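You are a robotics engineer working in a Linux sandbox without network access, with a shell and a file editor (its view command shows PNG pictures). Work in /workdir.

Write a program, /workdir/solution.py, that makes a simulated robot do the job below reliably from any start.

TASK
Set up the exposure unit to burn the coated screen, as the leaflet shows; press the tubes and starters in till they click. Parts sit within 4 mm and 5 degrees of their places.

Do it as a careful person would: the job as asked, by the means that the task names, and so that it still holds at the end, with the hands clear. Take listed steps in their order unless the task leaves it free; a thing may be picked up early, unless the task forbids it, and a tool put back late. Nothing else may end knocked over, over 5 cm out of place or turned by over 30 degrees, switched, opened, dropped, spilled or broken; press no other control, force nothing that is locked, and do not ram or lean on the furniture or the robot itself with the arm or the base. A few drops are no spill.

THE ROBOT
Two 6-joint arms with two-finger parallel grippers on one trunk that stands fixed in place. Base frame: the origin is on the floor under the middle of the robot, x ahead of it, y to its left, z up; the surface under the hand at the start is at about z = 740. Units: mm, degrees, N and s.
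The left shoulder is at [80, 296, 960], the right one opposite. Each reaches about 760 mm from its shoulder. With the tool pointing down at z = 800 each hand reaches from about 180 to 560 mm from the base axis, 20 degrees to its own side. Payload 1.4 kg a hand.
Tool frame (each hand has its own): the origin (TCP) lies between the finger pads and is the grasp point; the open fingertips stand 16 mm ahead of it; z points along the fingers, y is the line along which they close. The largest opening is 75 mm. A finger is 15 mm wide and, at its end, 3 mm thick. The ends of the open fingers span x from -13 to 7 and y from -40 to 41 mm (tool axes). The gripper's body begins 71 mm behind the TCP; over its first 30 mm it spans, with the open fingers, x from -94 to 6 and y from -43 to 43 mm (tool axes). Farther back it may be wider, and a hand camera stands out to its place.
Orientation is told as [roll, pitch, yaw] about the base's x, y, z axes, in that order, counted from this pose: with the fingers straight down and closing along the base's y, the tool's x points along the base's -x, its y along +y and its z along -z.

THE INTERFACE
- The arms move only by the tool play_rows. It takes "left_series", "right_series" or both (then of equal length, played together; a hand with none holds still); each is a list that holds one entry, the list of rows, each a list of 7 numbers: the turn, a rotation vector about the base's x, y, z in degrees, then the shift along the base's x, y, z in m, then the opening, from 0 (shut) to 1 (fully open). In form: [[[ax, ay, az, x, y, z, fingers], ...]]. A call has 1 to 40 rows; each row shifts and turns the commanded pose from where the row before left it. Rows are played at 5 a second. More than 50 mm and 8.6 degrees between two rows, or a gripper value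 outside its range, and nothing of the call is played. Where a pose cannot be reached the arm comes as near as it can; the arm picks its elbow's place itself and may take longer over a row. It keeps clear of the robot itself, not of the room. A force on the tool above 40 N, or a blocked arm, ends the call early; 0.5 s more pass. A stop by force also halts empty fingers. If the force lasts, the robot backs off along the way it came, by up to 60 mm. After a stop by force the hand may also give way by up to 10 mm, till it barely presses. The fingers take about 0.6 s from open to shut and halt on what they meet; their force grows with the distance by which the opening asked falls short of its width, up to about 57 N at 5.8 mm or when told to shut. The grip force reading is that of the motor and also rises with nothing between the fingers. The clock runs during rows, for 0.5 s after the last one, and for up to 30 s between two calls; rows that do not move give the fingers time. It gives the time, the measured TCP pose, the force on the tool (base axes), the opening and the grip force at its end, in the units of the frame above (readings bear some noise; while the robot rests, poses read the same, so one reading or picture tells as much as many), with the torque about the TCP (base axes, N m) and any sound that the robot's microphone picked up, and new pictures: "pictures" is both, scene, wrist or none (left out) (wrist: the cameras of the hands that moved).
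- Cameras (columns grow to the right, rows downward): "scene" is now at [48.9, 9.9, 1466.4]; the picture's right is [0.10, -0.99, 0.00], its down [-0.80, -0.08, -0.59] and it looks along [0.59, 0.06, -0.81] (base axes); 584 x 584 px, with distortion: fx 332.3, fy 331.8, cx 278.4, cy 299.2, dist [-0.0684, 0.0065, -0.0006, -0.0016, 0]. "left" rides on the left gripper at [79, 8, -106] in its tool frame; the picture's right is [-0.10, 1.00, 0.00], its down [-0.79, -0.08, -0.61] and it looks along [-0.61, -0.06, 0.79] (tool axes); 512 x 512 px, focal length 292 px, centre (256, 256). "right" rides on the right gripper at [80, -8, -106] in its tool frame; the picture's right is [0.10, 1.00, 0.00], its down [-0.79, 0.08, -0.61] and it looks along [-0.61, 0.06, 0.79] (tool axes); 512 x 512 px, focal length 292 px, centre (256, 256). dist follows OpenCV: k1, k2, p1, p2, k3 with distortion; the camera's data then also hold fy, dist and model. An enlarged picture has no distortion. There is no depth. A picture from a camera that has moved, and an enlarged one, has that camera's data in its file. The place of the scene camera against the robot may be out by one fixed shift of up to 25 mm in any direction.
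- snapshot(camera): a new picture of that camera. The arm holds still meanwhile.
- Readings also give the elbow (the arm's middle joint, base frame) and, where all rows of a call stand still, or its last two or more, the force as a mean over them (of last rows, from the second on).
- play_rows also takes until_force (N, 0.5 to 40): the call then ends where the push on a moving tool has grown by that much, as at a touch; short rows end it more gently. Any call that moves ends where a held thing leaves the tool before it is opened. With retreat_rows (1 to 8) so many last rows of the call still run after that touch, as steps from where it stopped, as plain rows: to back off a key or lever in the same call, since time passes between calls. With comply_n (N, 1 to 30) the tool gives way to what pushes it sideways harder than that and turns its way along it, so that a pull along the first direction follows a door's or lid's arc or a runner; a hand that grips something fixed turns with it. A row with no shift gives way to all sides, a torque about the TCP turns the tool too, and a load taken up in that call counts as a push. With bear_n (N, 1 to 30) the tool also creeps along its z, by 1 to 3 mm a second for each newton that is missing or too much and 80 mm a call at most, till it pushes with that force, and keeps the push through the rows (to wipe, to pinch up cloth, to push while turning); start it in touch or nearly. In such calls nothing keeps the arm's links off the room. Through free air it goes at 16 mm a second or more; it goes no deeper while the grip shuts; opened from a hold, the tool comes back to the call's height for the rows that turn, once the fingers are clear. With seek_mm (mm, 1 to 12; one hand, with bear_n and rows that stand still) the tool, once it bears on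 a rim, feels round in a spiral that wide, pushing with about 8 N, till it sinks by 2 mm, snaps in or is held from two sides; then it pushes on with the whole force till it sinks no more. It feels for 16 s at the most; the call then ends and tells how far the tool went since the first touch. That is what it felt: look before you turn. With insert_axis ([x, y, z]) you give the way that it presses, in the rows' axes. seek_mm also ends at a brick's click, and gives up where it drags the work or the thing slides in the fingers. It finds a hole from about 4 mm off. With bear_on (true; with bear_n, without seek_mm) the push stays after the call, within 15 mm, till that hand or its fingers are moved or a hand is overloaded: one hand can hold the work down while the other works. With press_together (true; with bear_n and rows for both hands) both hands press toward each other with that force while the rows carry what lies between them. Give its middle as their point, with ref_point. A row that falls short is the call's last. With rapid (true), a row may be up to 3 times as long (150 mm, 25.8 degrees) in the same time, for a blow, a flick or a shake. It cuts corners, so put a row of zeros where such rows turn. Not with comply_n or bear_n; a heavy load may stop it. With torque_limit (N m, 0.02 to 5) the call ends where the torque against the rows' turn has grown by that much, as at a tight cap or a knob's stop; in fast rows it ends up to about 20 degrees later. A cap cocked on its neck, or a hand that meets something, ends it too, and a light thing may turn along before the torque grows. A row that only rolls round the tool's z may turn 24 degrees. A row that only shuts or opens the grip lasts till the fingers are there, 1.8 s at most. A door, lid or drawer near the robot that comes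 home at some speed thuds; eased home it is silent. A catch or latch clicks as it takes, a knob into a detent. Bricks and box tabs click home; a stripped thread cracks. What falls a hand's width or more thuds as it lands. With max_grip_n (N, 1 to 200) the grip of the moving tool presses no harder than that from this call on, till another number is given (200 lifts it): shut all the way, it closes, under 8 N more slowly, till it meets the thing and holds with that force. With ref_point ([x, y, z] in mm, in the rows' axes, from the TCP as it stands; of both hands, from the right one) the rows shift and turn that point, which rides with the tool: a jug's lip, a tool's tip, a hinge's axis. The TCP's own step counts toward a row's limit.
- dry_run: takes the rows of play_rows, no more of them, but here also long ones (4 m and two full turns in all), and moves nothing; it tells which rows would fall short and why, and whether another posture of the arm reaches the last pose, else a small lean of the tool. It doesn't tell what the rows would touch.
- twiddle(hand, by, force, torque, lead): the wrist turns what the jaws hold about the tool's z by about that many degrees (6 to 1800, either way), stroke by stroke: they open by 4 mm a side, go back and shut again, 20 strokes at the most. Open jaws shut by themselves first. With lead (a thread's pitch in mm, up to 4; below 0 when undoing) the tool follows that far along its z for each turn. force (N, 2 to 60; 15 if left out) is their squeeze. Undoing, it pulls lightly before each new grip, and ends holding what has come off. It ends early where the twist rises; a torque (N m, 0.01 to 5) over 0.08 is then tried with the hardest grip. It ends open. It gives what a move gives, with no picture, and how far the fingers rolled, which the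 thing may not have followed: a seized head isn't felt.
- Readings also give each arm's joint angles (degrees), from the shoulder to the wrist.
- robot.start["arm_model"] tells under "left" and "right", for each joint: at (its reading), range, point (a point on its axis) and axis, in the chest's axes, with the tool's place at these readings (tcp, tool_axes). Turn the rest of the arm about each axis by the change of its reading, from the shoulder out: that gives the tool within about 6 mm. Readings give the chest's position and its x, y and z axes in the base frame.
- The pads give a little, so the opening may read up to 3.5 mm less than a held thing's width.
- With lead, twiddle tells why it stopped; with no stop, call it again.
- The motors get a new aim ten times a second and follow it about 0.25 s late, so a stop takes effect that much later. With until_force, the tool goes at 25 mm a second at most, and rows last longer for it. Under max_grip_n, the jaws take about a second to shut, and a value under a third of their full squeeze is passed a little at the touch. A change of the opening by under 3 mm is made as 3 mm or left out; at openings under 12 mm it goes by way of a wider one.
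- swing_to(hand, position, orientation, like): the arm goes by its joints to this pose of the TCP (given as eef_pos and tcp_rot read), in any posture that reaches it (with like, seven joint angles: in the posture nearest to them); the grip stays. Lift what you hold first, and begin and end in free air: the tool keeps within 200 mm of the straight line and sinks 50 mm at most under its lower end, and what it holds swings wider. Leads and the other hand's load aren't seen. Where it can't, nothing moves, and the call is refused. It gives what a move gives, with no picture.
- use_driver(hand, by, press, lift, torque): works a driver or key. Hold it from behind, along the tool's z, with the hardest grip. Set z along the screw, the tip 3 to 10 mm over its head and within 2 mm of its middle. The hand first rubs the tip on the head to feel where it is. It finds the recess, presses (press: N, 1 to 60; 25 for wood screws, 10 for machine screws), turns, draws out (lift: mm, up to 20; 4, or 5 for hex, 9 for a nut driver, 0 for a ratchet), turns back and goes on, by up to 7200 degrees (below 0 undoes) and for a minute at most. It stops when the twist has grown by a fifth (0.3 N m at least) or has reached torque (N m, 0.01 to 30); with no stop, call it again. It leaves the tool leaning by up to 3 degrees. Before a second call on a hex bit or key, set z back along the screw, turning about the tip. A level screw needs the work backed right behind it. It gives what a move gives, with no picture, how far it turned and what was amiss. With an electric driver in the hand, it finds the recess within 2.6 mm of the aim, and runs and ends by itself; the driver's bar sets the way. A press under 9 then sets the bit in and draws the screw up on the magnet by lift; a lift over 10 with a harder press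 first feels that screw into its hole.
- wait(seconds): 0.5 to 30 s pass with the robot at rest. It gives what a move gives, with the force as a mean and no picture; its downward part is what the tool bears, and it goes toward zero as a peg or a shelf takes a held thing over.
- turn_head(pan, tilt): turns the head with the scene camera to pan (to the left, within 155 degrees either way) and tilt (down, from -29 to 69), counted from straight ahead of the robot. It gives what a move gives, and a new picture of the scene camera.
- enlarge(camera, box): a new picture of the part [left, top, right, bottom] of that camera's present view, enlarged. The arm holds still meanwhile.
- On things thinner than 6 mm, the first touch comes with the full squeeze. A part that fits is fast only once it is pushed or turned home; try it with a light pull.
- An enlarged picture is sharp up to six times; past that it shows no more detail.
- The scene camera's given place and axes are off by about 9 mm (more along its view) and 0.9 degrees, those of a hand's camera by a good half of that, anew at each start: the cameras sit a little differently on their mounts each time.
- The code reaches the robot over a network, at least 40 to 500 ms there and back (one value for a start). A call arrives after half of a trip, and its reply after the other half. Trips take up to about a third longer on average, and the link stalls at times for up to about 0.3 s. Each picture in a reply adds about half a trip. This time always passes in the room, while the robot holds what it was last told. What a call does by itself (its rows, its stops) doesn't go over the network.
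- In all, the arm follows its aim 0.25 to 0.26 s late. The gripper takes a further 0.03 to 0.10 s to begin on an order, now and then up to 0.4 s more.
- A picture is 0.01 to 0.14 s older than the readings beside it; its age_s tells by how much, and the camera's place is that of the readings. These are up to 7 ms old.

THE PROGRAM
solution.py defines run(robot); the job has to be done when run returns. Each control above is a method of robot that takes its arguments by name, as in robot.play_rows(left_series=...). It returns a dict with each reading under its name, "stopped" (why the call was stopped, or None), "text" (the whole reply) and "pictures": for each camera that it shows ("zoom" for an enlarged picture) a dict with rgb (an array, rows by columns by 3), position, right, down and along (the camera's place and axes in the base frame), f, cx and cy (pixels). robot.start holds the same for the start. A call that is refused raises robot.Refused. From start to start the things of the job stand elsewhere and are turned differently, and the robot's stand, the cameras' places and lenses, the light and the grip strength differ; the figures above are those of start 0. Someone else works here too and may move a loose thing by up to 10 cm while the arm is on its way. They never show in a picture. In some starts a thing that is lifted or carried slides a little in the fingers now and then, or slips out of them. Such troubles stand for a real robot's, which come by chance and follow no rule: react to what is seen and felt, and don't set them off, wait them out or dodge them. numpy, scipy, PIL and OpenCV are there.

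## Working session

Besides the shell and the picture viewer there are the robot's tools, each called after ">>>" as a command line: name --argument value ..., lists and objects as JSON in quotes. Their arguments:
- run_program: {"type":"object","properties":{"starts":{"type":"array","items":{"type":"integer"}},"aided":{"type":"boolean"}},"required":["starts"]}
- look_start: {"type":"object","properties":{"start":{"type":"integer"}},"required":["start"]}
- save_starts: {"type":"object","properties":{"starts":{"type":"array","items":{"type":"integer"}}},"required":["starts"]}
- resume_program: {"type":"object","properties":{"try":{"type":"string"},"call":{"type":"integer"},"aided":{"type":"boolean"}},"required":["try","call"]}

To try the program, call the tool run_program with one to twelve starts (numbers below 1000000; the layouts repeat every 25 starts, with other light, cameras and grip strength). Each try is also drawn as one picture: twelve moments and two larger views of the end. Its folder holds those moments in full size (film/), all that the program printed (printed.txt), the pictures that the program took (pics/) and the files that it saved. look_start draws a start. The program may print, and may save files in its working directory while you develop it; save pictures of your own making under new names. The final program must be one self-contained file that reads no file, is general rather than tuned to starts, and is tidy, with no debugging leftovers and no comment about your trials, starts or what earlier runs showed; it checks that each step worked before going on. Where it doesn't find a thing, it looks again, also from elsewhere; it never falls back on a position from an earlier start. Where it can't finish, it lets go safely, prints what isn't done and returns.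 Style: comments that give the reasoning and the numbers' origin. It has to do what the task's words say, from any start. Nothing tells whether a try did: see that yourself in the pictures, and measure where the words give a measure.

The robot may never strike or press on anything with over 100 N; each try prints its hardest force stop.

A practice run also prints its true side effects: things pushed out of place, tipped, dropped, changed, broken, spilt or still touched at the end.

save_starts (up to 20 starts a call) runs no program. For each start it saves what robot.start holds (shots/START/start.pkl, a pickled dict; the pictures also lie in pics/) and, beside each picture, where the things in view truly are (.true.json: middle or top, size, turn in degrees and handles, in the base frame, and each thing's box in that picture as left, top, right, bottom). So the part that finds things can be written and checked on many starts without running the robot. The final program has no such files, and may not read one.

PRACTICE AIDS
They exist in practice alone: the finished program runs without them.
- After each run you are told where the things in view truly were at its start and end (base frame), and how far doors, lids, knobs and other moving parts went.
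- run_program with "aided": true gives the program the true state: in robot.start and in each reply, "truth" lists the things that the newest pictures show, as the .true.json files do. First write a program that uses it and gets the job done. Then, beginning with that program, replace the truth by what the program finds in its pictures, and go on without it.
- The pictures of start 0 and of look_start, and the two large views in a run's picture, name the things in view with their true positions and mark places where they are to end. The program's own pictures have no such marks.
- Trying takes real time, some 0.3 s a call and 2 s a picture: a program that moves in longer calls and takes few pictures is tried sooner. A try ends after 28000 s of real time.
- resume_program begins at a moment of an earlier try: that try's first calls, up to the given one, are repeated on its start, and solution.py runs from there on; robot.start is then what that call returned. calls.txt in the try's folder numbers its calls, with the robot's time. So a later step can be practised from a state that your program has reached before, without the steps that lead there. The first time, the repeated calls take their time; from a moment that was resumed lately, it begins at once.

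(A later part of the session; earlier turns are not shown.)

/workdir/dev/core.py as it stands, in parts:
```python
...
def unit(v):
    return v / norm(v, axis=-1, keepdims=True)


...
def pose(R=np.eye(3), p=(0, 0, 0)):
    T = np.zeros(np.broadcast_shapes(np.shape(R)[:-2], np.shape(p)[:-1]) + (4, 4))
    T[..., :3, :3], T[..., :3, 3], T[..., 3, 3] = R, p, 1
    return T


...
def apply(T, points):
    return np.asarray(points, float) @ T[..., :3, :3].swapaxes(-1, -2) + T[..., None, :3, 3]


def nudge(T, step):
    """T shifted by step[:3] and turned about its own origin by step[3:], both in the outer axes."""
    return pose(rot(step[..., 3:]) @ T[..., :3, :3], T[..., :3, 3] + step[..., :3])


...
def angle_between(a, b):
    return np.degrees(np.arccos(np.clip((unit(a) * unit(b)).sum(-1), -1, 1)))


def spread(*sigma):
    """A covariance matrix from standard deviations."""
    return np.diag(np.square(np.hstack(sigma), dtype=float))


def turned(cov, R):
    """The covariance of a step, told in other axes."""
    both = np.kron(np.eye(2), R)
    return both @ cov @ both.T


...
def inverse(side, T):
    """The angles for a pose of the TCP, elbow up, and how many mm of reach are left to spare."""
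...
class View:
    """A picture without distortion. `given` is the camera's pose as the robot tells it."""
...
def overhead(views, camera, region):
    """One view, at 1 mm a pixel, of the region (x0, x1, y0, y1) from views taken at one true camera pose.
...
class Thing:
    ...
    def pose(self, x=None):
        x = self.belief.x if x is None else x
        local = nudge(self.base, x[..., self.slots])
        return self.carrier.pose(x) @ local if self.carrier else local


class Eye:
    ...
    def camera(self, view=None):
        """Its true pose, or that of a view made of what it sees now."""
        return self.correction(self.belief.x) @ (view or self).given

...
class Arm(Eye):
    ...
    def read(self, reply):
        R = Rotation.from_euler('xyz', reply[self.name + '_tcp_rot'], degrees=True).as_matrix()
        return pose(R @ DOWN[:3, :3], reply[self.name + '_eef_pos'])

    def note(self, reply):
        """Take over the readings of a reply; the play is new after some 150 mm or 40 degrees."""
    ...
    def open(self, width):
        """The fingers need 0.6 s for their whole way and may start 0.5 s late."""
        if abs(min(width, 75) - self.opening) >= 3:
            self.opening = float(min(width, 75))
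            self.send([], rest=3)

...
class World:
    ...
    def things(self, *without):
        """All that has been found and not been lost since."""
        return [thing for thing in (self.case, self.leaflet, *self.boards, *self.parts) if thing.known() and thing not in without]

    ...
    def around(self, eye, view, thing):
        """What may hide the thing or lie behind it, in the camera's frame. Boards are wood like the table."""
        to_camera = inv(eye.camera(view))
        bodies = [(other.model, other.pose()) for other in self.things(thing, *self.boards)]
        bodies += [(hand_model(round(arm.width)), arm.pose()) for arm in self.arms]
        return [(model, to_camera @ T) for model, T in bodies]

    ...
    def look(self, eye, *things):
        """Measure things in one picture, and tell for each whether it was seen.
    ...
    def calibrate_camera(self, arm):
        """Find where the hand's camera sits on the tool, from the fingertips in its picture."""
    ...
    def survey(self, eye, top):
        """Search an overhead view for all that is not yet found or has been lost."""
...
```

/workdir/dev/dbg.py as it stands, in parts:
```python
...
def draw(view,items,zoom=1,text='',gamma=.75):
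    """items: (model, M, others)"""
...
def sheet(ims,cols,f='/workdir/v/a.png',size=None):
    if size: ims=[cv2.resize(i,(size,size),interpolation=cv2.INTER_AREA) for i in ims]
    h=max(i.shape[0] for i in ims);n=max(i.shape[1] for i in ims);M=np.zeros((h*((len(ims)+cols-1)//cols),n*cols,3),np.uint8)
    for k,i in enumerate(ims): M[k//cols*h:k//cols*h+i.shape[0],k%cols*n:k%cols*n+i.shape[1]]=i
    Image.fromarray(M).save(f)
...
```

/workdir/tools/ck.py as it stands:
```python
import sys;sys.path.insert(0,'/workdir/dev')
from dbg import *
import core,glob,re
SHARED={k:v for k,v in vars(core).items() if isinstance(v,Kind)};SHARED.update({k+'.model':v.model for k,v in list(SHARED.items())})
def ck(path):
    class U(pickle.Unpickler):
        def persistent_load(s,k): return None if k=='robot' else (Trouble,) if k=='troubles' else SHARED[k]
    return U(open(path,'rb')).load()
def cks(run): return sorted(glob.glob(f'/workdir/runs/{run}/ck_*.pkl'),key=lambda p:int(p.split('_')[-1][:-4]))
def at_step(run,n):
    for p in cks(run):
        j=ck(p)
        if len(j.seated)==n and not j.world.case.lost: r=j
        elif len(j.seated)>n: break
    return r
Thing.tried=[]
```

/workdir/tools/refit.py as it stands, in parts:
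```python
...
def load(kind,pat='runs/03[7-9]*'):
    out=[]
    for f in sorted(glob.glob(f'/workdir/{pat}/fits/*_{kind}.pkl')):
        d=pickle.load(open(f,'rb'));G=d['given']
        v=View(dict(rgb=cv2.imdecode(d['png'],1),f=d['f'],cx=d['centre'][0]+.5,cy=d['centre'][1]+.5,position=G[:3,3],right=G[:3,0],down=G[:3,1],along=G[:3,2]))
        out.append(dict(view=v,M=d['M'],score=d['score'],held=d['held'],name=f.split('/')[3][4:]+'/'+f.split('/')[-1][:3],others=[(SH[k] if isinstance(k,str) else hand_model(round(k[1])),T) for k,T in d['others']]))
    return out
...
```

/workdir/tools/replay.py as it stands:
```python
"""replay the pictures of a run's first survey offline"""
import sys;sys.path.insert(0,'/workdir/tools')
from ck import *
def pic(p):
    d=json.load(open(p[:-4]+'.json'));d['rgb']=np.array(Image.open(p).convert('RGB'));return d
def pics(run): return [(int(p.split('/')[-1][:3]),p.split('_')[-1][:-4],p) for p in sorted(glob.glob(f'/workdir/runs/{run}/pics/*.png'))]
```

View /workdir/v/a.png

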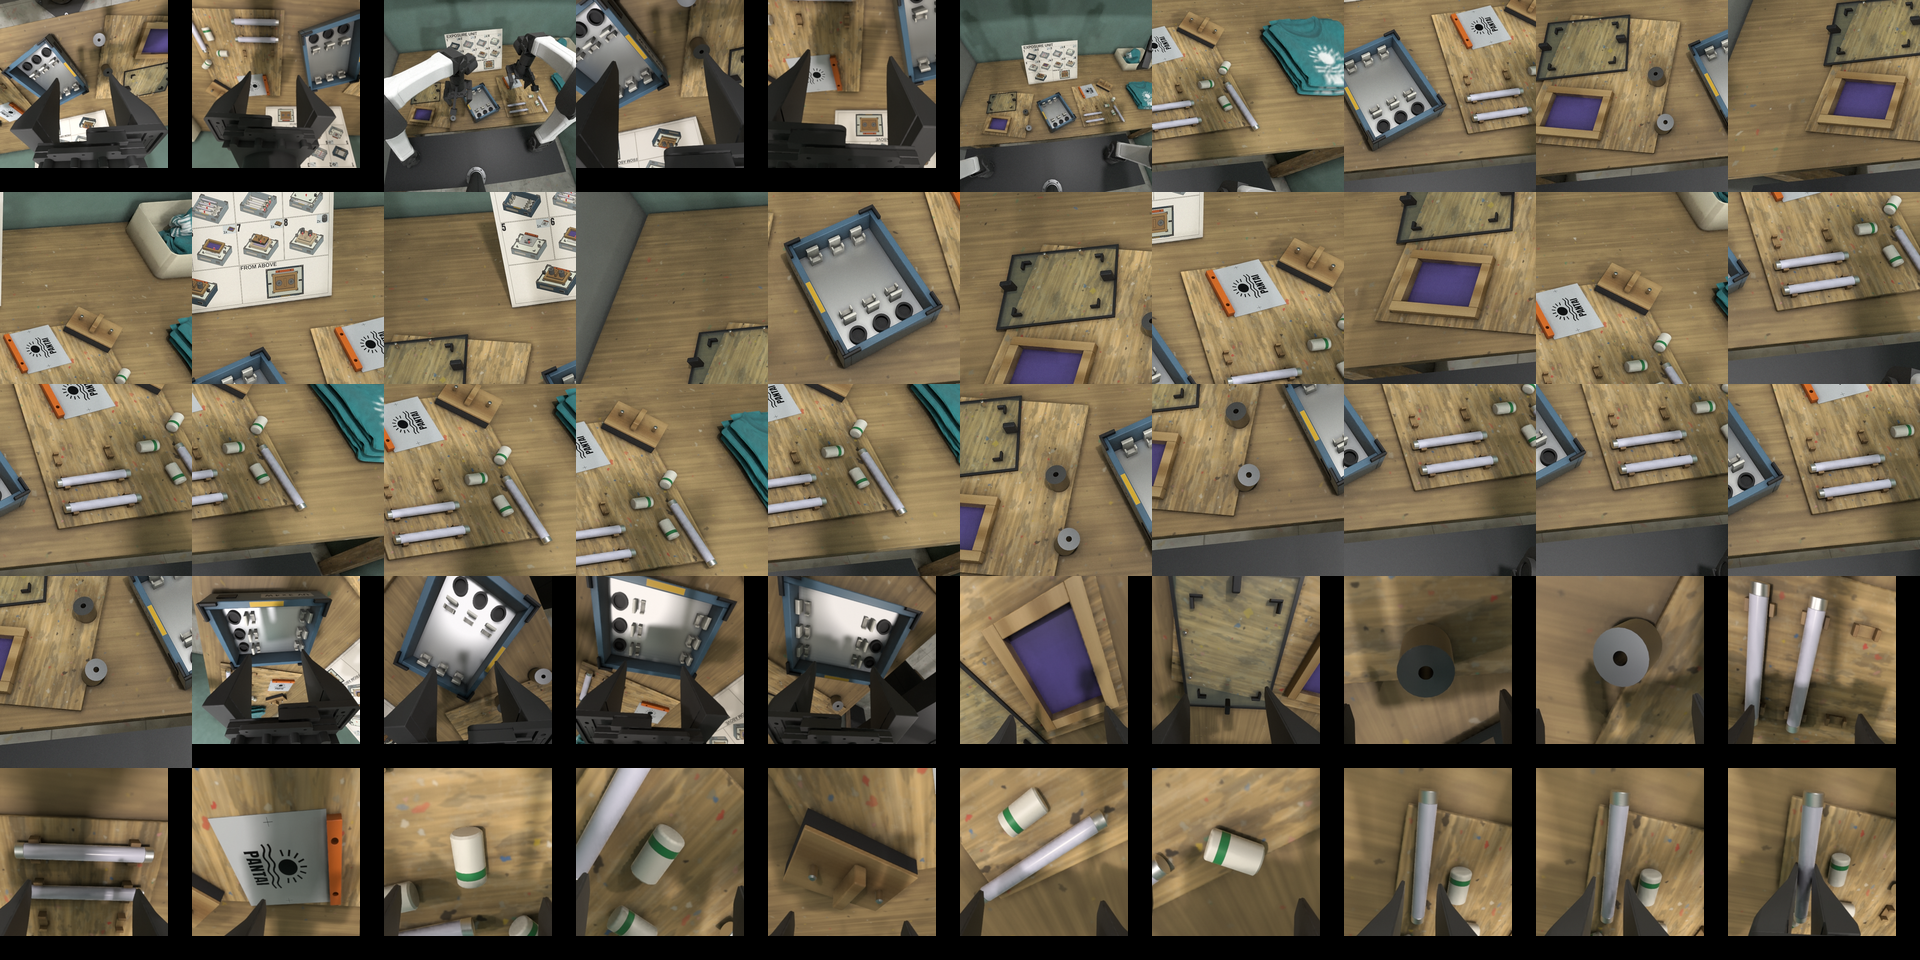

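```bash
cd /workdir && cat > tools/replay2.py <<'EOF'
"""replay a run's first survey and chosen close looks offline"""
import sys;sys.path.insert(0,'/workdir/tools')
from replay import *
class R:
    Refused=KeyError
    def __init__(s,run,start):
        s.run=run;s.start=pickle.load(open(f'/workdir/shots/{start}/start.pkl','rb'))
        s.V={n:View(pic(p)) for n,c,p in pics(run) if n}
        s.start['pictures']={c:pic(p) for n,c,p in pics(run) if not n}
def at(arm,v):
    T=v.given@inv(arm.seat);a=inverse(arm.side,T)[0];n=arm.name
    arm.note({n+'_tcp_rot':Rotation.from_matrix(T[:3,:3]@DOWN[:3,:3]).as_euler('xyz',degrees=True),n+'_eef_pos':T[:3,3],n+'_joint angles':[-arm.side*a[0],a[1]],n+'_width':75.,n+'_force':[0,0,0],'text':''})
    arm.picture=lambda *a,**k:v
def first(r,scene):
    w=World(r)
    for a,n in zip(w.arms,(1,2)): a.picture=lambda *x,n=n:r.V[n];w.calibrate_camera(a)
    for a in w.arms: a.angles=a.parked
    w.head.given=r.V[scene].given;H=[v for n,v in r.V.items() if n>scene+8 and norm(v.given[:3,3]-w.head.given[:3,3])<1 and n<scene+45]
    def pick(p,m):
        d=unit(apply(inv(w.head.camera()),p).mean(0))
        return min(H,key=lambda v:angle_between(w.head.given[:3,:3].T@v.given[:3,:3]@v.ray(v.size[None]/2.)[0],d))
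    w.head.picture=pick
    w.survey(w.head,overhead([r.V[n] for n in range(scene,scene+9)],w.head.camera(),REGION));return w
EOF
ls shots | tr '\n' ' '
```

```text
0 1 10 11 12 13 14 2 3 4 40 5 6 7 8 9 
```

>>> save_starts --starts '[70]'

```text
shots/70: start.pkl, pics/000_scene.true.json, pics/000_right.true.json, pics/000_left.true.json
```

```bash
cd /workdir && cat > /tmp/d2.py <<'EOF'
import sys;sys.path.insert(0,'/workdir/tools')
from replay2 import *
r=R('061_start70',70);w=first(r,6)
_l=core.locate;F=[]
def loc(*a,**k): f=_l(*a,**k);F.append(f);return f
core.locate=loc
th=min((t for t in w.things() if t.kind is WEIGHT),key=lambda t:t.pose()[0,3])
def show(n,ok=None): print(n,ok,[round(float(f.score),2) for f in F],th.pose()[:3,3].round(1),th.pose()[:3,2].round(2));F.clear()
show('survey')
L,Rr=w.arms
for a,n in ((L,38),(L,41),(Rr,45),(Rr,48)): at(a,r.V[n]);print(w.look(a,w.case))
Rr.angles=Rr.parked;F.clear()
ims=[]
for n in (62,526,528,539,545,555,561,571,577,586,594,606,613,622,629,631):
    if n not in r.V: continue
    at(L,r.V[n]);L.width=46 if n in(526,528,545,561,577,594,613,629,631) else 75
    ok=w.look(L,th);show(n,ok);ims.append(draw(r.V[n],[(WEIGHT.model,inv(L.camera())@th.pose(),())],text=str(n)))
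sheet(ims,5,size=360)
EOF
python /tmp/d2.py
```

```text
survey None [] [273.2 120.3 763.3] [-0.06 -0.15  0.99]
[True]
[True]
[True]
[True]
62 [True] [0.89] [277.8 121.8 762. ] [-0.07 -0.35  0.93]
526 [True] [0.08, 0.88] [284.8 143.9 755.3] [-0.05 -0.45  0.89]
528 [True] [0.89] [284.4 143.4 756.4] [-0.05 -0.45  0.89]
539 [True] [0.06, 0.9] [277.2 124.3 761.9] [-0.07 -0.36  0.93]
545 [True] [0.07, 0.86] [278.9 148.4 753.8] [-0.06 -0.46  0.88]
555 [True] [0.1, 0.85] [277.6 123.4 762. ] [-0.07 -0.37  0.93]
561 [True] [0.07, 0.87] [284.4 144.4 755.7] [-0.05 -0.45  0.89]
577 [True] [0.86] [282.3 145.1 755.4] [-0.07 -0.46  0.89]
586 [True] [0.07, 0.86] [277.9 123.2 762.5] [-0.07 -0.37  0.93]
594 [True] [0.87] [277.1 122.5 764. ] [-0.07 -0.36  0.93]
606 [True] [0.92] [277.1 122.4 764.2] [-0.07 -0.36  0.93]
613 [True] [0.08, 0.9] [280.4 148.4 758. ] [-0.07 -0.46  0.89]
622 [True] [0.06, 0.89] [277.7 124.  762.9] [-0.07 -0.37  0.93]
629 [True] [0.09, 0.9] [282.3 143.6 756.7] [-0.06 -0.45  0.89]
631 [True] [0.87] [282.1 142.9 756.4] [-0.06 -0.45  0.89]
```

View /workdir/v/a.png

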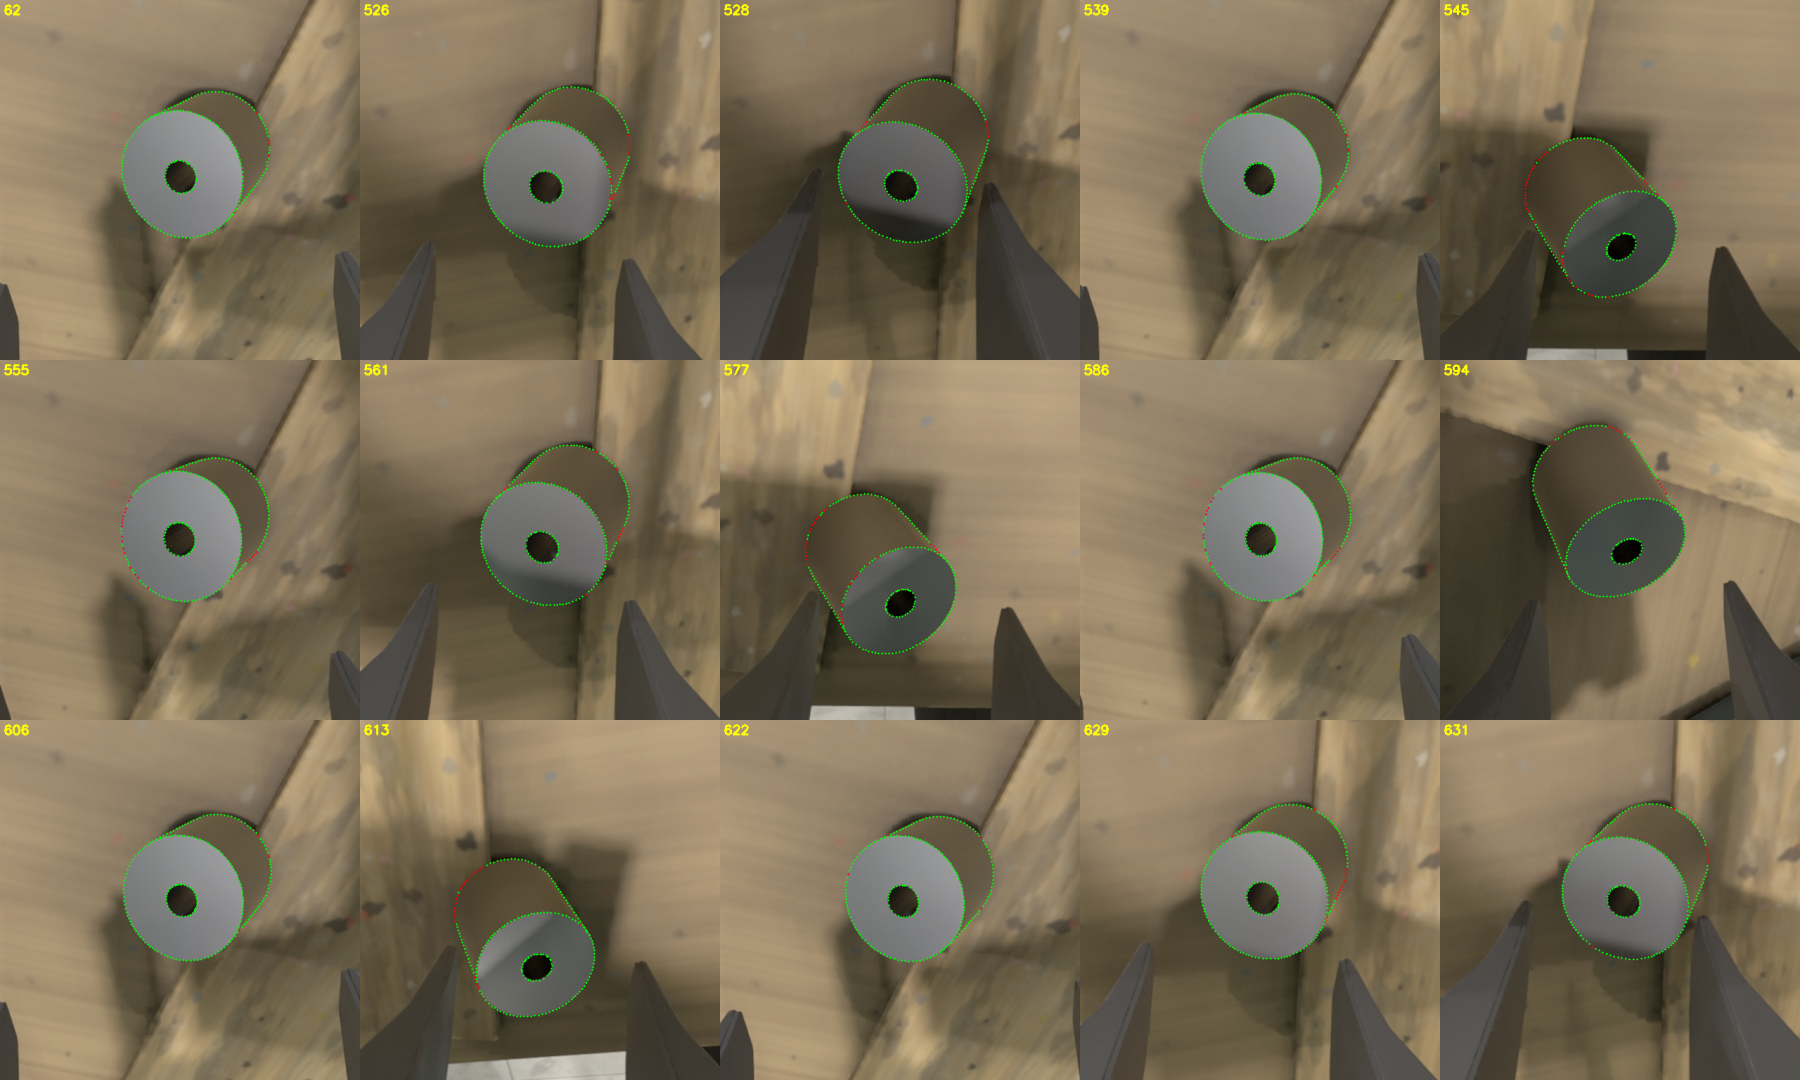

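```bash
cd /workdir && cat >> /tmp/d2.py <<'EOF'
for n in (38,41,52,55,59,62,498,500,507,510,512,522,526,528,534,539,542,545,551,555,558,561,577,594,613,629,631):
    if n not in r.V: continue
    at(L,r.V[n]);print(n,L.angles.round(),L.reading[:3,3].round(),'tool z',L.reading[:3,2].round(2),'cam',L.given[:3,3].round())
print(w.belief.x[L.zeros],w.belief.x[L.mount])
EOF
python /tmp/d2.py | tail -28
```

```text
38 [-48.  35. -15. -36.  -3. -11.] [357. -31. 903.] tool z [ 0.14 -0.23 -0.96] cam [311.  64. 985.]
41 [-34.  38. -15. -29. -18.  97.] [385. -36. 908.] tool z [-0.1  -0.31 -0.94] cam [ 353.  -65. 1035.]
52 [ 16.   9.  32. -44.  -3.  48.] [335. 335. 869.] tool z [ 0.08 -0.03 -1.  ] cam [283. 270. 974.]
55 [ 11.  39. -17. -26.  -3.  93.] [516. 331. 893.] tool z [ 0.08 -0.05 -1.  ] cam [ 517.  256. 1004.]
59 [-32.  28.  13. -43.  -4. -64.] [383. 133. 838.] tool z [ 0.01 -0.09 -1.  ] cam [399. 221. 939.]
62 [-33.  14.  31. -50.  -3.  55.] [281. 105. 844.] tool z [ 0.03 -0.09 -1.  ] cam [201.  92. 950.]
498 [-25.  19.  27. -66.  -4.  -1.] [379. 140. 832.] tool z [ 0.27 -0.21 -0.94] cam [286. 203. 906.]
500 [-25.  26.  28. -72.  -4.  -1.] [383. 134. 796.] tool z [ 0.25 -0.2  -0.95] cam [292. 198. 872.]
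507 [-26.  25.  26. -69.  -4.  -1.] [386. 131. 806.] tool z [ 0.26 -0.2  -0.95] cam [295. 194. 881.]
510 [-45.  45. -30. -33.   2.  26.] [403. -58. 900.] tool z [ 0.25 -0.19 -0.95] cam [307.  -6. 977.]
512 [-45.  46. -28. -36.   3.  26.] [406. -60. 887.] tool z [ 0.26 -0.19 -0.95] cam [309.  -8. 964.]
522 [-45.  45. -30. -33.   2.  26.] [401. -57. 900.] tool z [ 0.24 -0.19 -0.95] cam [305.  -6. 978.]
526 [-38.  29.  17. -39.   5.  36.] [286. 109. 823.] tool z [-0.05  0.14 -0.99] cam [212. 105. 934.]
528 [-36.  32.  21. -46.   4.  35.] [285. 118. 790.] tool z [-0.06  0.13 -0.99] cam [211. 116. 902.]
534 [-53.  61. -61.   7.  15. 126.] [365. -87. 903.] tool z [ 0.14  0.25 -0.96] cam [ 320. -184.  984.]
539 [-33.  14.  32. -49.  -3.  56.] [280. 105. 845.] tool z [ 0.03 -0.08 -1.  ] cam [199.  91. 951.]
542 [-47.  58. -59.   1.  16.  99.] [401. -58. 921.] tool z [ 0.21  0.19 -0.96] cam [ 325. -133. 1002.]
545 [ -46.    8.   47.  -57.   -0. -124.] [281. 125. 816.] tool z [ 0.02 -0.03 -1.  ] cam [359. 134. 925.]
551 [-53.  59. -56.   3.  14. 126.] [365. -88. 896.] tool z [ 0.13  0.23 -0.96] cam [ 321. -184.  978.]
555 [-32.  14.  30. -48.  -3.  55.] [288. 105. 851.] tool z [ 0.04 -0.09 -1.  ] cam [207.  92. 957.]
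558 [-47.  62. -67.   5.  16.  99.] [404. -62. 919.] tool z [ 0.2   0.19 -0.96] cam [ 328. -137. 1000.]
561 [-37.  27.  20. -41.   4.  36.] [282. 112. 821.] tool z [-0.04  0.11 -0.99] cam [207. 111. 932.]
577 [ -46.    8.   46.  -55.   -0. -124.] [281. 123. 819.] tool z [ 0.01 -0.02 -1.  ] cam [360. 131. 928.]
594 [-65.  20.  38. -63.  27.  -4.] [244.  93. 808.] tool z [ 0.45  0.12 -0.89] cam [173. 157. 902.]
613 [ -47.   15.   39.  -47.    3. -135.] [284. 118. 815.] tool z [-0.03  0.12 -0.99] cam [367.  93. 917.]
629 [-37.  31.  15. -36.   2.  36.] [286. 109. 821.] tool z [-0.11  0.13 -0.99] cam [218. 105. 937.]
631 [-36.  33.  17. -41.   2.  34.] [283. 114. 798.] tool z [-0.11  0.13 -0.98] cam [217. 112. 914.]
[-0.42  1.13  1.22  1.36  3.27 -4.02] [-1.18 -4.04  3.5   0.22  0.31  0.32]
```

```bash
cd /workdir && for n in 062 526 528 539 545; do cat runs/061_start70/pics/${n}_zoom.json; echo; done; grep -n "weight" runs/062_start70/log.txt | tail -32 | cut -c1-200
```

```text
{"position": [200.5, 91.8, 950.5], "right": [-0.2917, 0.952, -0.0923], "down": [0.7361, 0.2851, 0.6139], "along": [0.6108, 0.1111, -0.784], "f": 873.1, "cx": 247.0, "cy": 460.0, "age_s": 0.131}
{"position": [211.8, 104.9, 934.5], "right": [0.1332, 0.9825, 0.13], "down": [0.8121, -0.1833, 0.554], "along": [0.5681, 0.0317, -0.8223], "f": 890.2, "cx": 253.7, "cy": 459.9, "age_s": 0.136}
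{"position": [211.3, 115.6, 902.1], "right": [0.1368, 0.9831, 0.1215], "down": [0.8165, -0.1814, 0.5482], "along": [0.5609, 0.0242, -0.8275], "f": 769.8, "cx": 272.6, "cy": 339.5, "age_s": 0.127}
{"position": [199.1, 90.6, 951.3], "right": [-0.2979, 0.9506, -0.087], "down": [0.7338, 0.2863, 0.6162], "along": [0.6106, 0.1197, -0.7828], "f": 882.4, "cx": 249.1, "cy": 463.7, "age_s": 0.136}
{"position": [359.0, 134.4, 925.2], "right": [0.0889, -0.9956, 0.0317], "down": [-0.7992, -0.0523, 0.5988], "along": [-0.5945, -0.0785, -0.8003], "f": 859.1, "cx": 277.2, "cy": 439.3, "age_s": 0.139}
16:  find scene weight 1 [array([273., 120., 763.]), array([387., 140., 765.])] [0.78, 0.89, 0.41, 0.46, 0.61, 0.47, 0.38, 0.9, 0.76]
36:>> inspect weight c40 16:46:28
39:  look8 left weight True sc [0.89] n 216 innov [-3.4  0.4  0.3 -0.   0.  -0.2] moved [-2.9  0.2  0.3  0.  -0.  -0. ]
41:>> inspect weight c43 16:46:34
43:  look9 left weight True sc [0.89] n 217 innov [-1.4  3.6 -1.6 12.8  0.   0.9] moved [-1.4  3.2 -1.4 12.5 -0.1  1.1]
1048:  look84 left weight True sc [0.83] n 219 innov [ 0.2  0.5  0.5  0.4 -0.1  0.1] moved [ 0.1  0.2  0.2  0.2 -0.   0. ]
1052:  look85 left weight True sc [0.83] n 215 innov [-0.3  0.3 -0.1  0.2 -0.1  0.1] moved [-0.   0.  -0.2  0.1 -0.   0. ]
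1067:  look86 left weight True sc [0.9] n 185 innov [-1.2  0.2 -0.8  0.2 -0.3 -0.1] moved [-1.1  0.3 -0.7  0.2 -0.2 -0.1]
1073:  look87 left weight True sc [0.76, 0.85] n 87 innov [1.5 1.  0.4 0.2 0.2 0. ] moved [0.4 0.2 0.1 0.  0.1 0. ]
1078:  look88 left weight True sc [0.83] n 83 innov [0.7 0.6 0.3 0.  0.2 0. ] moved [0.1 0.1 0.1 0.  0.1 0. ]
1094:       home weight True [-0.3  0.1 -0.7  0.3 -0.3 -0.1]
1107:  look89 left weight True sc [0.81] n 86 innov [ 0.1  0.4 -0.3  0.2  0.4  0. ] moved [ 0.1  0.4 -0.2  0.1  0.3  0. ]
1118:  look90 left weight True sc [0.88] n 217 innov [ 1.1  0.4 -1.1  0.  -0.   0. ] moved [ 0.4  0.3 -0.5  0.  -0.  -0. ]
1122:  look91 left weight True sc [0.89] n 217 innov [ 0.6 -0.2 -0.3  0.   0.   0.1] moved [ 0.1  0.  -0.  -0.  -0.  -0. ]
1137:  look92 left weight True sc [0.92] n 162 innov [-0.3 -0.4 -0.   0.1  0.2 -0. ] moved [-0.3 -0.4 -0.   0.1  0.2  0. ]
1143:  look93 left weight True sc [0.85] n 97 innov [ 1.   1.2  0.1 -0.2  0.   0. ] moved [ 0.4  0.4  0.  -0.1  0.1  0. ]
1148:  look94 left weight True sc [0.88] n 92 innov [ 0.7  0.8 -0.1 -0.   0.1  0. ] moved [ 0.1  0.2 -0.  -0.   0.   0. ]
1164:       home weight True [ 0.8  0.9  0.4  0.3 -0.1  0.3]
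1177:  look95 left weight True sc [0.89] n 104 innov [-0.1  0.7  0.5 -0.1  0.2 -0. ] moved [-0.1  0.6  0.4 -0.1  0.2  0. ]
```

```bash
cd /workdir && cat > /tmp/d2.py <<'EOF'
import sys;sys.path.insert(0,'/workdir/tools')
from replay2 import *
r=R('061_start70',70);w=first(r,6)
_l=core.locate;F=[]
def loc(*a,**k): f=_l(*a,**k);F.append(f);return f
core.locate=loc
th=min((t for t in w.things() if t.kind is WEIGHT),key=lambda t:t.pose()[0,3])
def show(n,ok=None): print(n,ok,[round(float(f.score),2) for f in F],th.pose()[:3,3].round(1),th.pose()[:3,2].round(2));F.clear()
show('survey')
L,Rr=w.arms
for a,n in ((L,38),(L,41),(Rr,45),(Rr,48)): at(a,r.V[n]);print(w.look(a,w.case))
Rr.angles=Rr.parked;F.clear()
ims=[]
for n in (62,526,528,539,545,555,561,571,577,586,594,606,613,622,629,631):
    if n not in r.V: continue
    A=Rr if n in(526,528,545,561,577,613,629,631) else L
    for a in w.arms: a.angles=a.parked
    at(A,r.V[n]);A.width=46 if n in(526,528,545,561,577,594,613,629,631) else 75
    M0=inv(A.camera())@th.pose()
    ok=w.look(A,th);show((n,A.name,A.angles.round(),inverse(A.side,A.reading)[1].round()),ok);ims.append(draw(r.V[n],[(WEIGHT.model,M0,())],text=str(n)))
sheet(ims,5,size=360)
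EOF
python /tmp/d2.py; sed -n 1110,1124p runs/062_start70/log.txt | cut -c1-200
```

```text
survey None [] [273.2 120.3 763.3] [-0.06 -0.15  0.99]
[True]
[True]
[True]
[True]
(62, 'left', array([-33.,  14.,  31., -50.,  -3.,  55.]), np.float64(212.0)) [True] [0.89] [277.8 121.8 762. ] [-0.07 -0.35  0.93]
(526, 'right', array([ 54.,  49., -19., -35.,   7., -67.]), np.float64(64.0)) [True] [0.88] [277.4 123.4 764.8] [-0.07 -0.36  0.93]
(528, 'right', array([ 55.,  54., -20., -39.,   7., -68.]), np.float64(61.0)) [True] [0.89] [277.6 123.6 765. ] [-0.07 -0.36  0.93]
(539, 'left', array([-33.,  14.,  32., -49.,  -3.,  56.]), np.float64(212.0)) [True] [0.91] [277.6 123.6 764.9] [-0.07 -0.36  0.93]
(545, 'right', array([ 68.,  50., -20., -29.,  -2., 112.]), np.float64(61.0)) [True] [0.85] [277.8 123.7 765.2] [-0.07 -0.37  0.93]
(555, 'left', array([-32.,  14.,  30., -48.,  -3.,  55.]), np.float64(205.0)) [True] [0.85] [277.9 123.4 765.2] [-0.07 -0.37  0.93]
(561, 'right', array([ 55.,  50., -20., -34.,   6., -68.]), np.float64(60.0)) [True] [0.87] [277.9 123.6 765.2] [-0.07 -0.37  0.93]
(577, 'right', array([ 68.,  49., -19., -30.,  -1., 112.]), np.float64(63.0)) [True] [0.86] [278.  123.7 765.3] [-0.07 -0.37  0.93]
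(586, 'left', array([-32.,  14.,  31., -49.,  -4.,  55.]), np.float64(209.0)) [True] [0.86] [278.  123.7 765.3] [-0.07 -0.37  0.93]
(594, 'left', array([-65.,  20.,  38., -63.,  27.,  -4.]), np.float64(237.0)) [True] [0.87] [278.  123.7 765.2] [-0.07 -0.37  0.93]
(606, 'left', array([-33.,  13.,  32., -50.,  -3.,  57.]), np.float64(215.0)) [True] [0.92] [277.9 123.6 765.1] [-0.07 -0.37  0.93]
(613, 'right', array([ 65.,  45., -10., -40.,   5., 101.]), np.float64(84.0)) [True] [0.91] [277.9 123.5 765.3] [-0.07 -0.37  0.93]
(622, 'left', array([-32.,  13.,  32., -49.,  -3.,  56.]), np.float64(214.0)) [True] [0.89] [277.9 123.7 765.2] [-0.07 -0.37  0.93]
(629, 'right', array([ 53.,  52., -23., -32.,  10., -66.]), np.float64(55.0)) [True] [0.9] [277.9 123.8 765.1] [-0.07 -0.37  0.93]
(631, 'right', array([ 53.,  55., -22., -35.,  10., -68.]), np.float64(57.0)) [True] [0.87] [277.9 123.9 765.2] [-0.07 -0.37  0.93]
<< advance True
CHECKPOINT 470
>> advance 0 c470 16:55:10
>> overviews c470 16:55:10
<< overviews .
>> carry Leg(left 1.3 last=True lean 5) pad c470 16:55:10
>> grip Leg(left 1.3 last=True lean 5) c470 16:55:10
    l c471 t689 at [387.  133.  830.1] lag [ 0.7 -0.8 -2. ] [ 0.   0.7 -0.6  0.3 -0.3 -0.2] sp148 F [ 0. -0.  2.] w 46.0
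  look90 left weight True sc [0.88] n 217 innov [ 1.1  0.4 -1.1  0.  -0.   0. ] moved [ 0.4  0.3 -0.5  0.  -0.  -0. ]
       displacement 0.7
    l c473 t690 at [387.3 132.9 797. ] lag [ 0.   0.3 -3.8] [ 0.1  0.6 -0.  -0.4 -0.2 -0.1] sp152 F [ 0. -0.  0.] w 46.0
       miss [-0.6  0.9 -1.6 -0.  -0.2  0.2]
  look91 left weight True sc [0.89] n 217 innov [ 0.6 -0.2 -0.3  0.   0.   0.1] moved [ 0.1  0.  -0.  -0.  -0.  -0. ]
       displacement 0.8
    l c475 t692 at [387.6 135.4 785. ] lag [-0.1 -1.6 -3.5] [-0.2  0.4  0.2 -0.8 -0.   0.4] sp155 F [-5.  2.  1.] w 46.0
```

View /workdir/v/a.png

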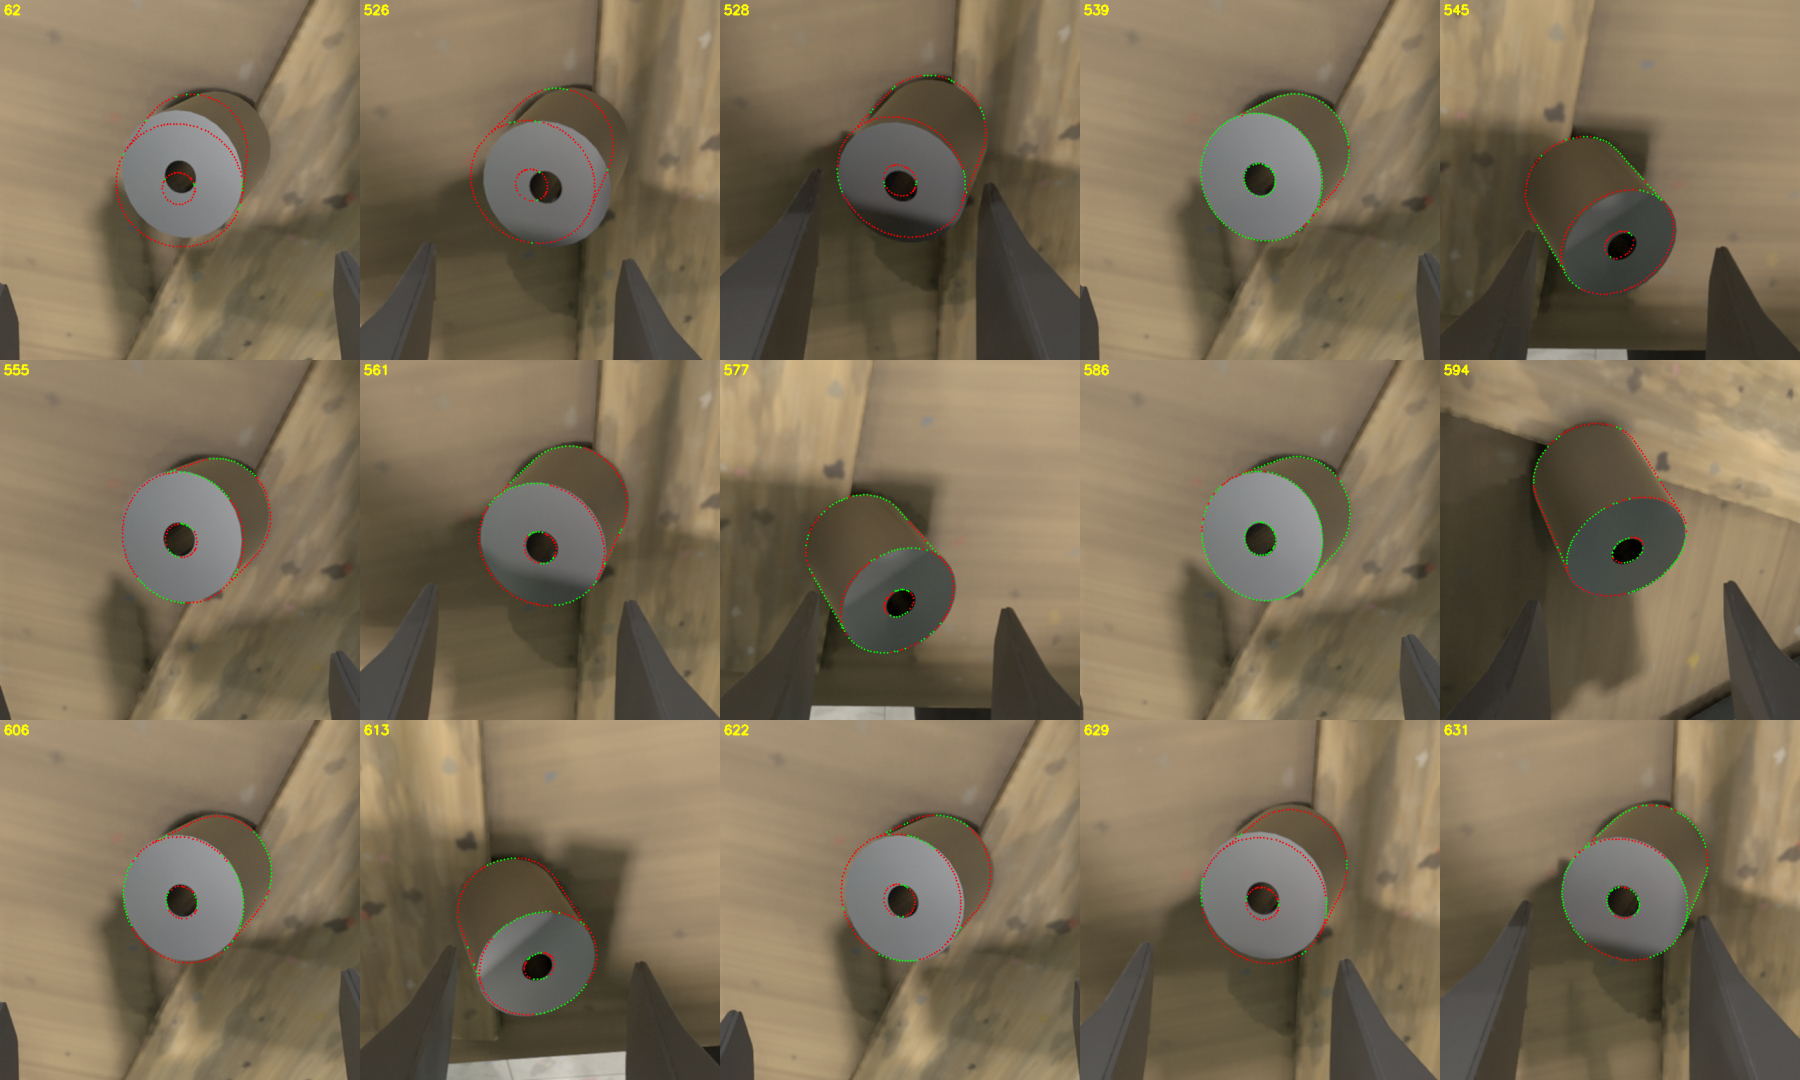

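```bash
cd /workdir && cat > /tmp/d3.py <<'EOF'
exec(open('/tmp/d2.py').read().split('ims=[]')[0])
from scipy.optimize import least_squares
data=[]
for n in (62,526,528,539,545,555,561,571,577,586,594,606,613,622,629,631):
    if n not in r.V: continue
    A=Rr if n in(526,528,545,561,577,613,629,631) else L
    for a in w.arms: a.angles=a.parked
    at(A,r.V[n]);v=r.V[n];w.look(A,th);f0=A.lens['f'];z=v.f/f0
    data.append((n,A.camera().copy(),f0,np.r_[256+(256-v.centre-.5)/z,256/z]))
def box(P,cam,f0):
    seen=apply(inv(cam)@P,WEIGHT.model.corners);d=seen[:,2:];px=256+f0*seen[:,:2]/d
    lo,hi=(px-15*f0/d).min(0),(px+15*f0/d).max(0);return np.r_[(lo+hi)/2,max((hi-lo).max()/2,64,56*f0/d.mean())]
P=th.pose()
for n,cam,f0,b in data: print(n,b.round(1),(b-box(P,cam,f0)).round(1))
for t in ([0,0,0],[-20,0,0],[-40,0,0]):
    s=least_squares(lambda x:np.concatenate([b-box(nudge(P,np.r_[x,0]),cam,f0) for n,cam,f0,b in data[1:]]),np.r_[0,0,0,t[:2]].astype(float),diff_step=None,x_scale=1)
    Q=nudge(P,np.r_[s.x,0]);print(s.cost,Q[:3,3].round(1),Q[:3,2].round(2))
EOF
python /tmp/d3.py
```

```text
survey None [] [273.2 120.3 763.3] [-0.06 -0.15  0.99]
[True]
[True]
[True]
[True]
62 [259.  187.7  85.7] [-9.5  3.5 -2.4]
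526 [256.8 189.   84.1] [-7.3  4.5 -3.6]
528 [249.7 224.3  97.2] [-6.   8.8 -4.9]
539 [258.3 187.2  84.8] [-6.   4.7 -1.7]
545 [248.8 193.6  87.1] [  8.5 -18.1   0.7]
555 [261.8 169.   85.2] [-6.4  3.8 -1.6]
561 [255.7 197.7  84.1] [-6.1  6.3 -3.6]
577 [246.9 193.7  86. ] [  8.6 -16.5   0.7]
586 [265.9 176.9  85.2] [-6.9  4.4 -1.3]
594 [248.2 203.2  93.8] [ 5.  15.7 -3.2]
606 [257.8 189.6  84. ] [-7.3  4.8 -1.2]
613 [248.9 195.9  87.8] [  6.7 -18.6   1.6]
622 [251.  185.   84.5] [-7.8  4.4 -1.1]
629 [258.  198.2  84.1] [-5.3  7.7 -3.5]
631 [254.2 217.7  94.6] [-6.2  8.6 -2.8]
32.2222773199966 [286.4 116.5 763.2] [-0.5   0.03  0.86]
32.22227731987057 [286.4 116.5 763.2] [-0.5   0.03  0.86]
28.090310163714914 [286.7 117.4 765. ] [-0.68 -0.03  0.74]
```

```bash
cd /workdir && cat > /tmp/d4.py <<'EOF'
exec(open('/tmp/d2.py').read().split('ims=[]')[0])
data=[]
for n in (62,526,528,539,545,555,561,577,586,594,606,613,622,629,631):
    A=Rr if n in(526,528,545,561,577,613,629,631) else L
    for a in w.arms: a.angles=a.parked
    at(A,r.V[n]);A.width=46;v=r.V[n];w.look(A,th);data.append((n,v,A.camera().copy(),w.around(A,v,th)))
P=th.pose();top=apply(P,[18*Z])[0]
def wrong(axis):
    axis=unit(np.array(axis));c=np.cross(P[:3,2],axis);R=rot(unit(c)*angle_between(P[:3,2],axis))@P[:3,:3]
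    return pose(R,top-18*axis)
for axis in ([-.5,.03,.86],[0,.35,.93],[.4,0,.9],[0,0,1]):
  Q=wrong(axis);print('off by',angle_between(Q[:3,2],P[:3,2]).round(),Q[:3,3].round())
  for name,sig,deg in (('now',3,0),('s8',8,0),('s15',15,0),('3+25',3,25),('8+25',8,25),('8+30',8,30)):
    t=time.time();out=[]
    for n,v,cam,others in data[:10]:
        M=inv(cam)@Q;cov=spread([1.5]*3,[1]*3)+turned(spread(10,10,3,sig,sig,8),cam[:3,:3].T)
        S=[M]+[nudge(M,np.r_[0,0,0,deg*a]) for a in (X,-X,Y,-Y) if deg]
        out.append(max(_l(v,WEIGHT.model,m,cov,others).score for m in S))
    print('  ',name,np.round(out,2),'%.1fs'%((time.time()-t)/10))
EOF
python /tmp/d4.py | tail -28
```

```text
off by 35.0 [286. 117. 766.]
   now [0.59 0.54 0.23 0.61 0.13 0.61 0.37 0.14 0.61 0.23] 0.1s
   s8 [0.64 0.62 0.42 0.64 0.85 0.61 0.53 0.86 0.63 0.87] 0.1s
   s15 [0.64 0.62 0.51 0.64 0.85 0.64 0.55 0.86 0.63 0.86] 0.1s
   3+25 [0.63 0.54 0.45 0.65 0.18 0.62 0.59 0.14 0.63 0.23] 0.4s
   8+25 [0.88 0.89 0.88 0.65 0.85 0.63 0.86 0.86 0.86 0.87] 0.7s
   8+30 [0.89 0.88 0.88 0.9  0.85 0.85 0.87 0.86 0.86 0.87] 0.7s
off by 42.0 [277. 111. 765.]
   now [0.17 0.18 0.12 0.16 0.1  0.2  0.17 0.11 0.21 0.1 ] 0.1s
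   s8 [0.3  0.34 0.19 0.35 0.85 0.35 0.27 0.86 0.36 0.87] 0.2s
   s15 [0.89 0.88 0.89 0.9  0.85 0.84 0.55 0.86 0.48 0.86] 0.1s
   3+25 [0.51 0.43 0.29 0.47 0.21 0.6  0.41 0.22 0.6  0.17] 0.4s
   8+25 [0.89 0.88 0.88 0.9  0.85 0.82 0.86 0.86 0.72 0.87] 0.7s
   8+30 [0.89 0.88 0.89 0.9  0.85 0.78 0.87 0.86 0.85 0.87] 0.8s
off by 35.0 [269. 117. 765.]
   now [0.15 0.16 0.16 0.14 0.24 0.2  0.12 0.23 0.17 0.16] 0.1s
   s8 [0.8  0.81 0.89 0.9  0.24 0.8  0.86 0.24 0.79 0.87] 0.2s
   s15 [0.89 0.88 0.89 0.9  0.85 0.85 0.86 0.84 0.86 0.87] 0.1s
   3+25 [0.35 0.24 0.23 0.56 0.24 0.47 0.22 0.23 0.47 0.18] 0.4s
   8+25 [0.89 0.88 0.89 0.9  0.85 0.85 0.87 0.85 0.86 0.87] 0.8s
   8+30 [0.88 0.88 0.89 0.91 0.85 0.85 0.87 0.86 0.86 0.87] 0.8s
off by 22.0 [277. 117. 764.]
   now [0.26 0.29 0.18 0.28 0.18 0.3  0.23 0.18 0.3  0.16] 0.1s
   s8 [0.89 0.88 0.89 0.75 0.85 0.74 0.87 0.86 0.49 0.87] 0.1s
   s15 [0.89 0.88 0.89 0.9  0.85 0.85 0.87 0.86 0.86 0.87] 0.1s
   3+25 [0.81 0.88 0.89 0.9  0.85 0.81 0.87 0.86 0.79 0.87] 0.4s
   8+25 [0.89 0.88 0.89 0.9  0.85 0.85 0.87 0.86 0.86 0.87] 0.7s
   8+30 [0.89 0.88 0.89 0.91 0.85 0.85 0.87 0.86 0.86 0.87] 0.7s
```

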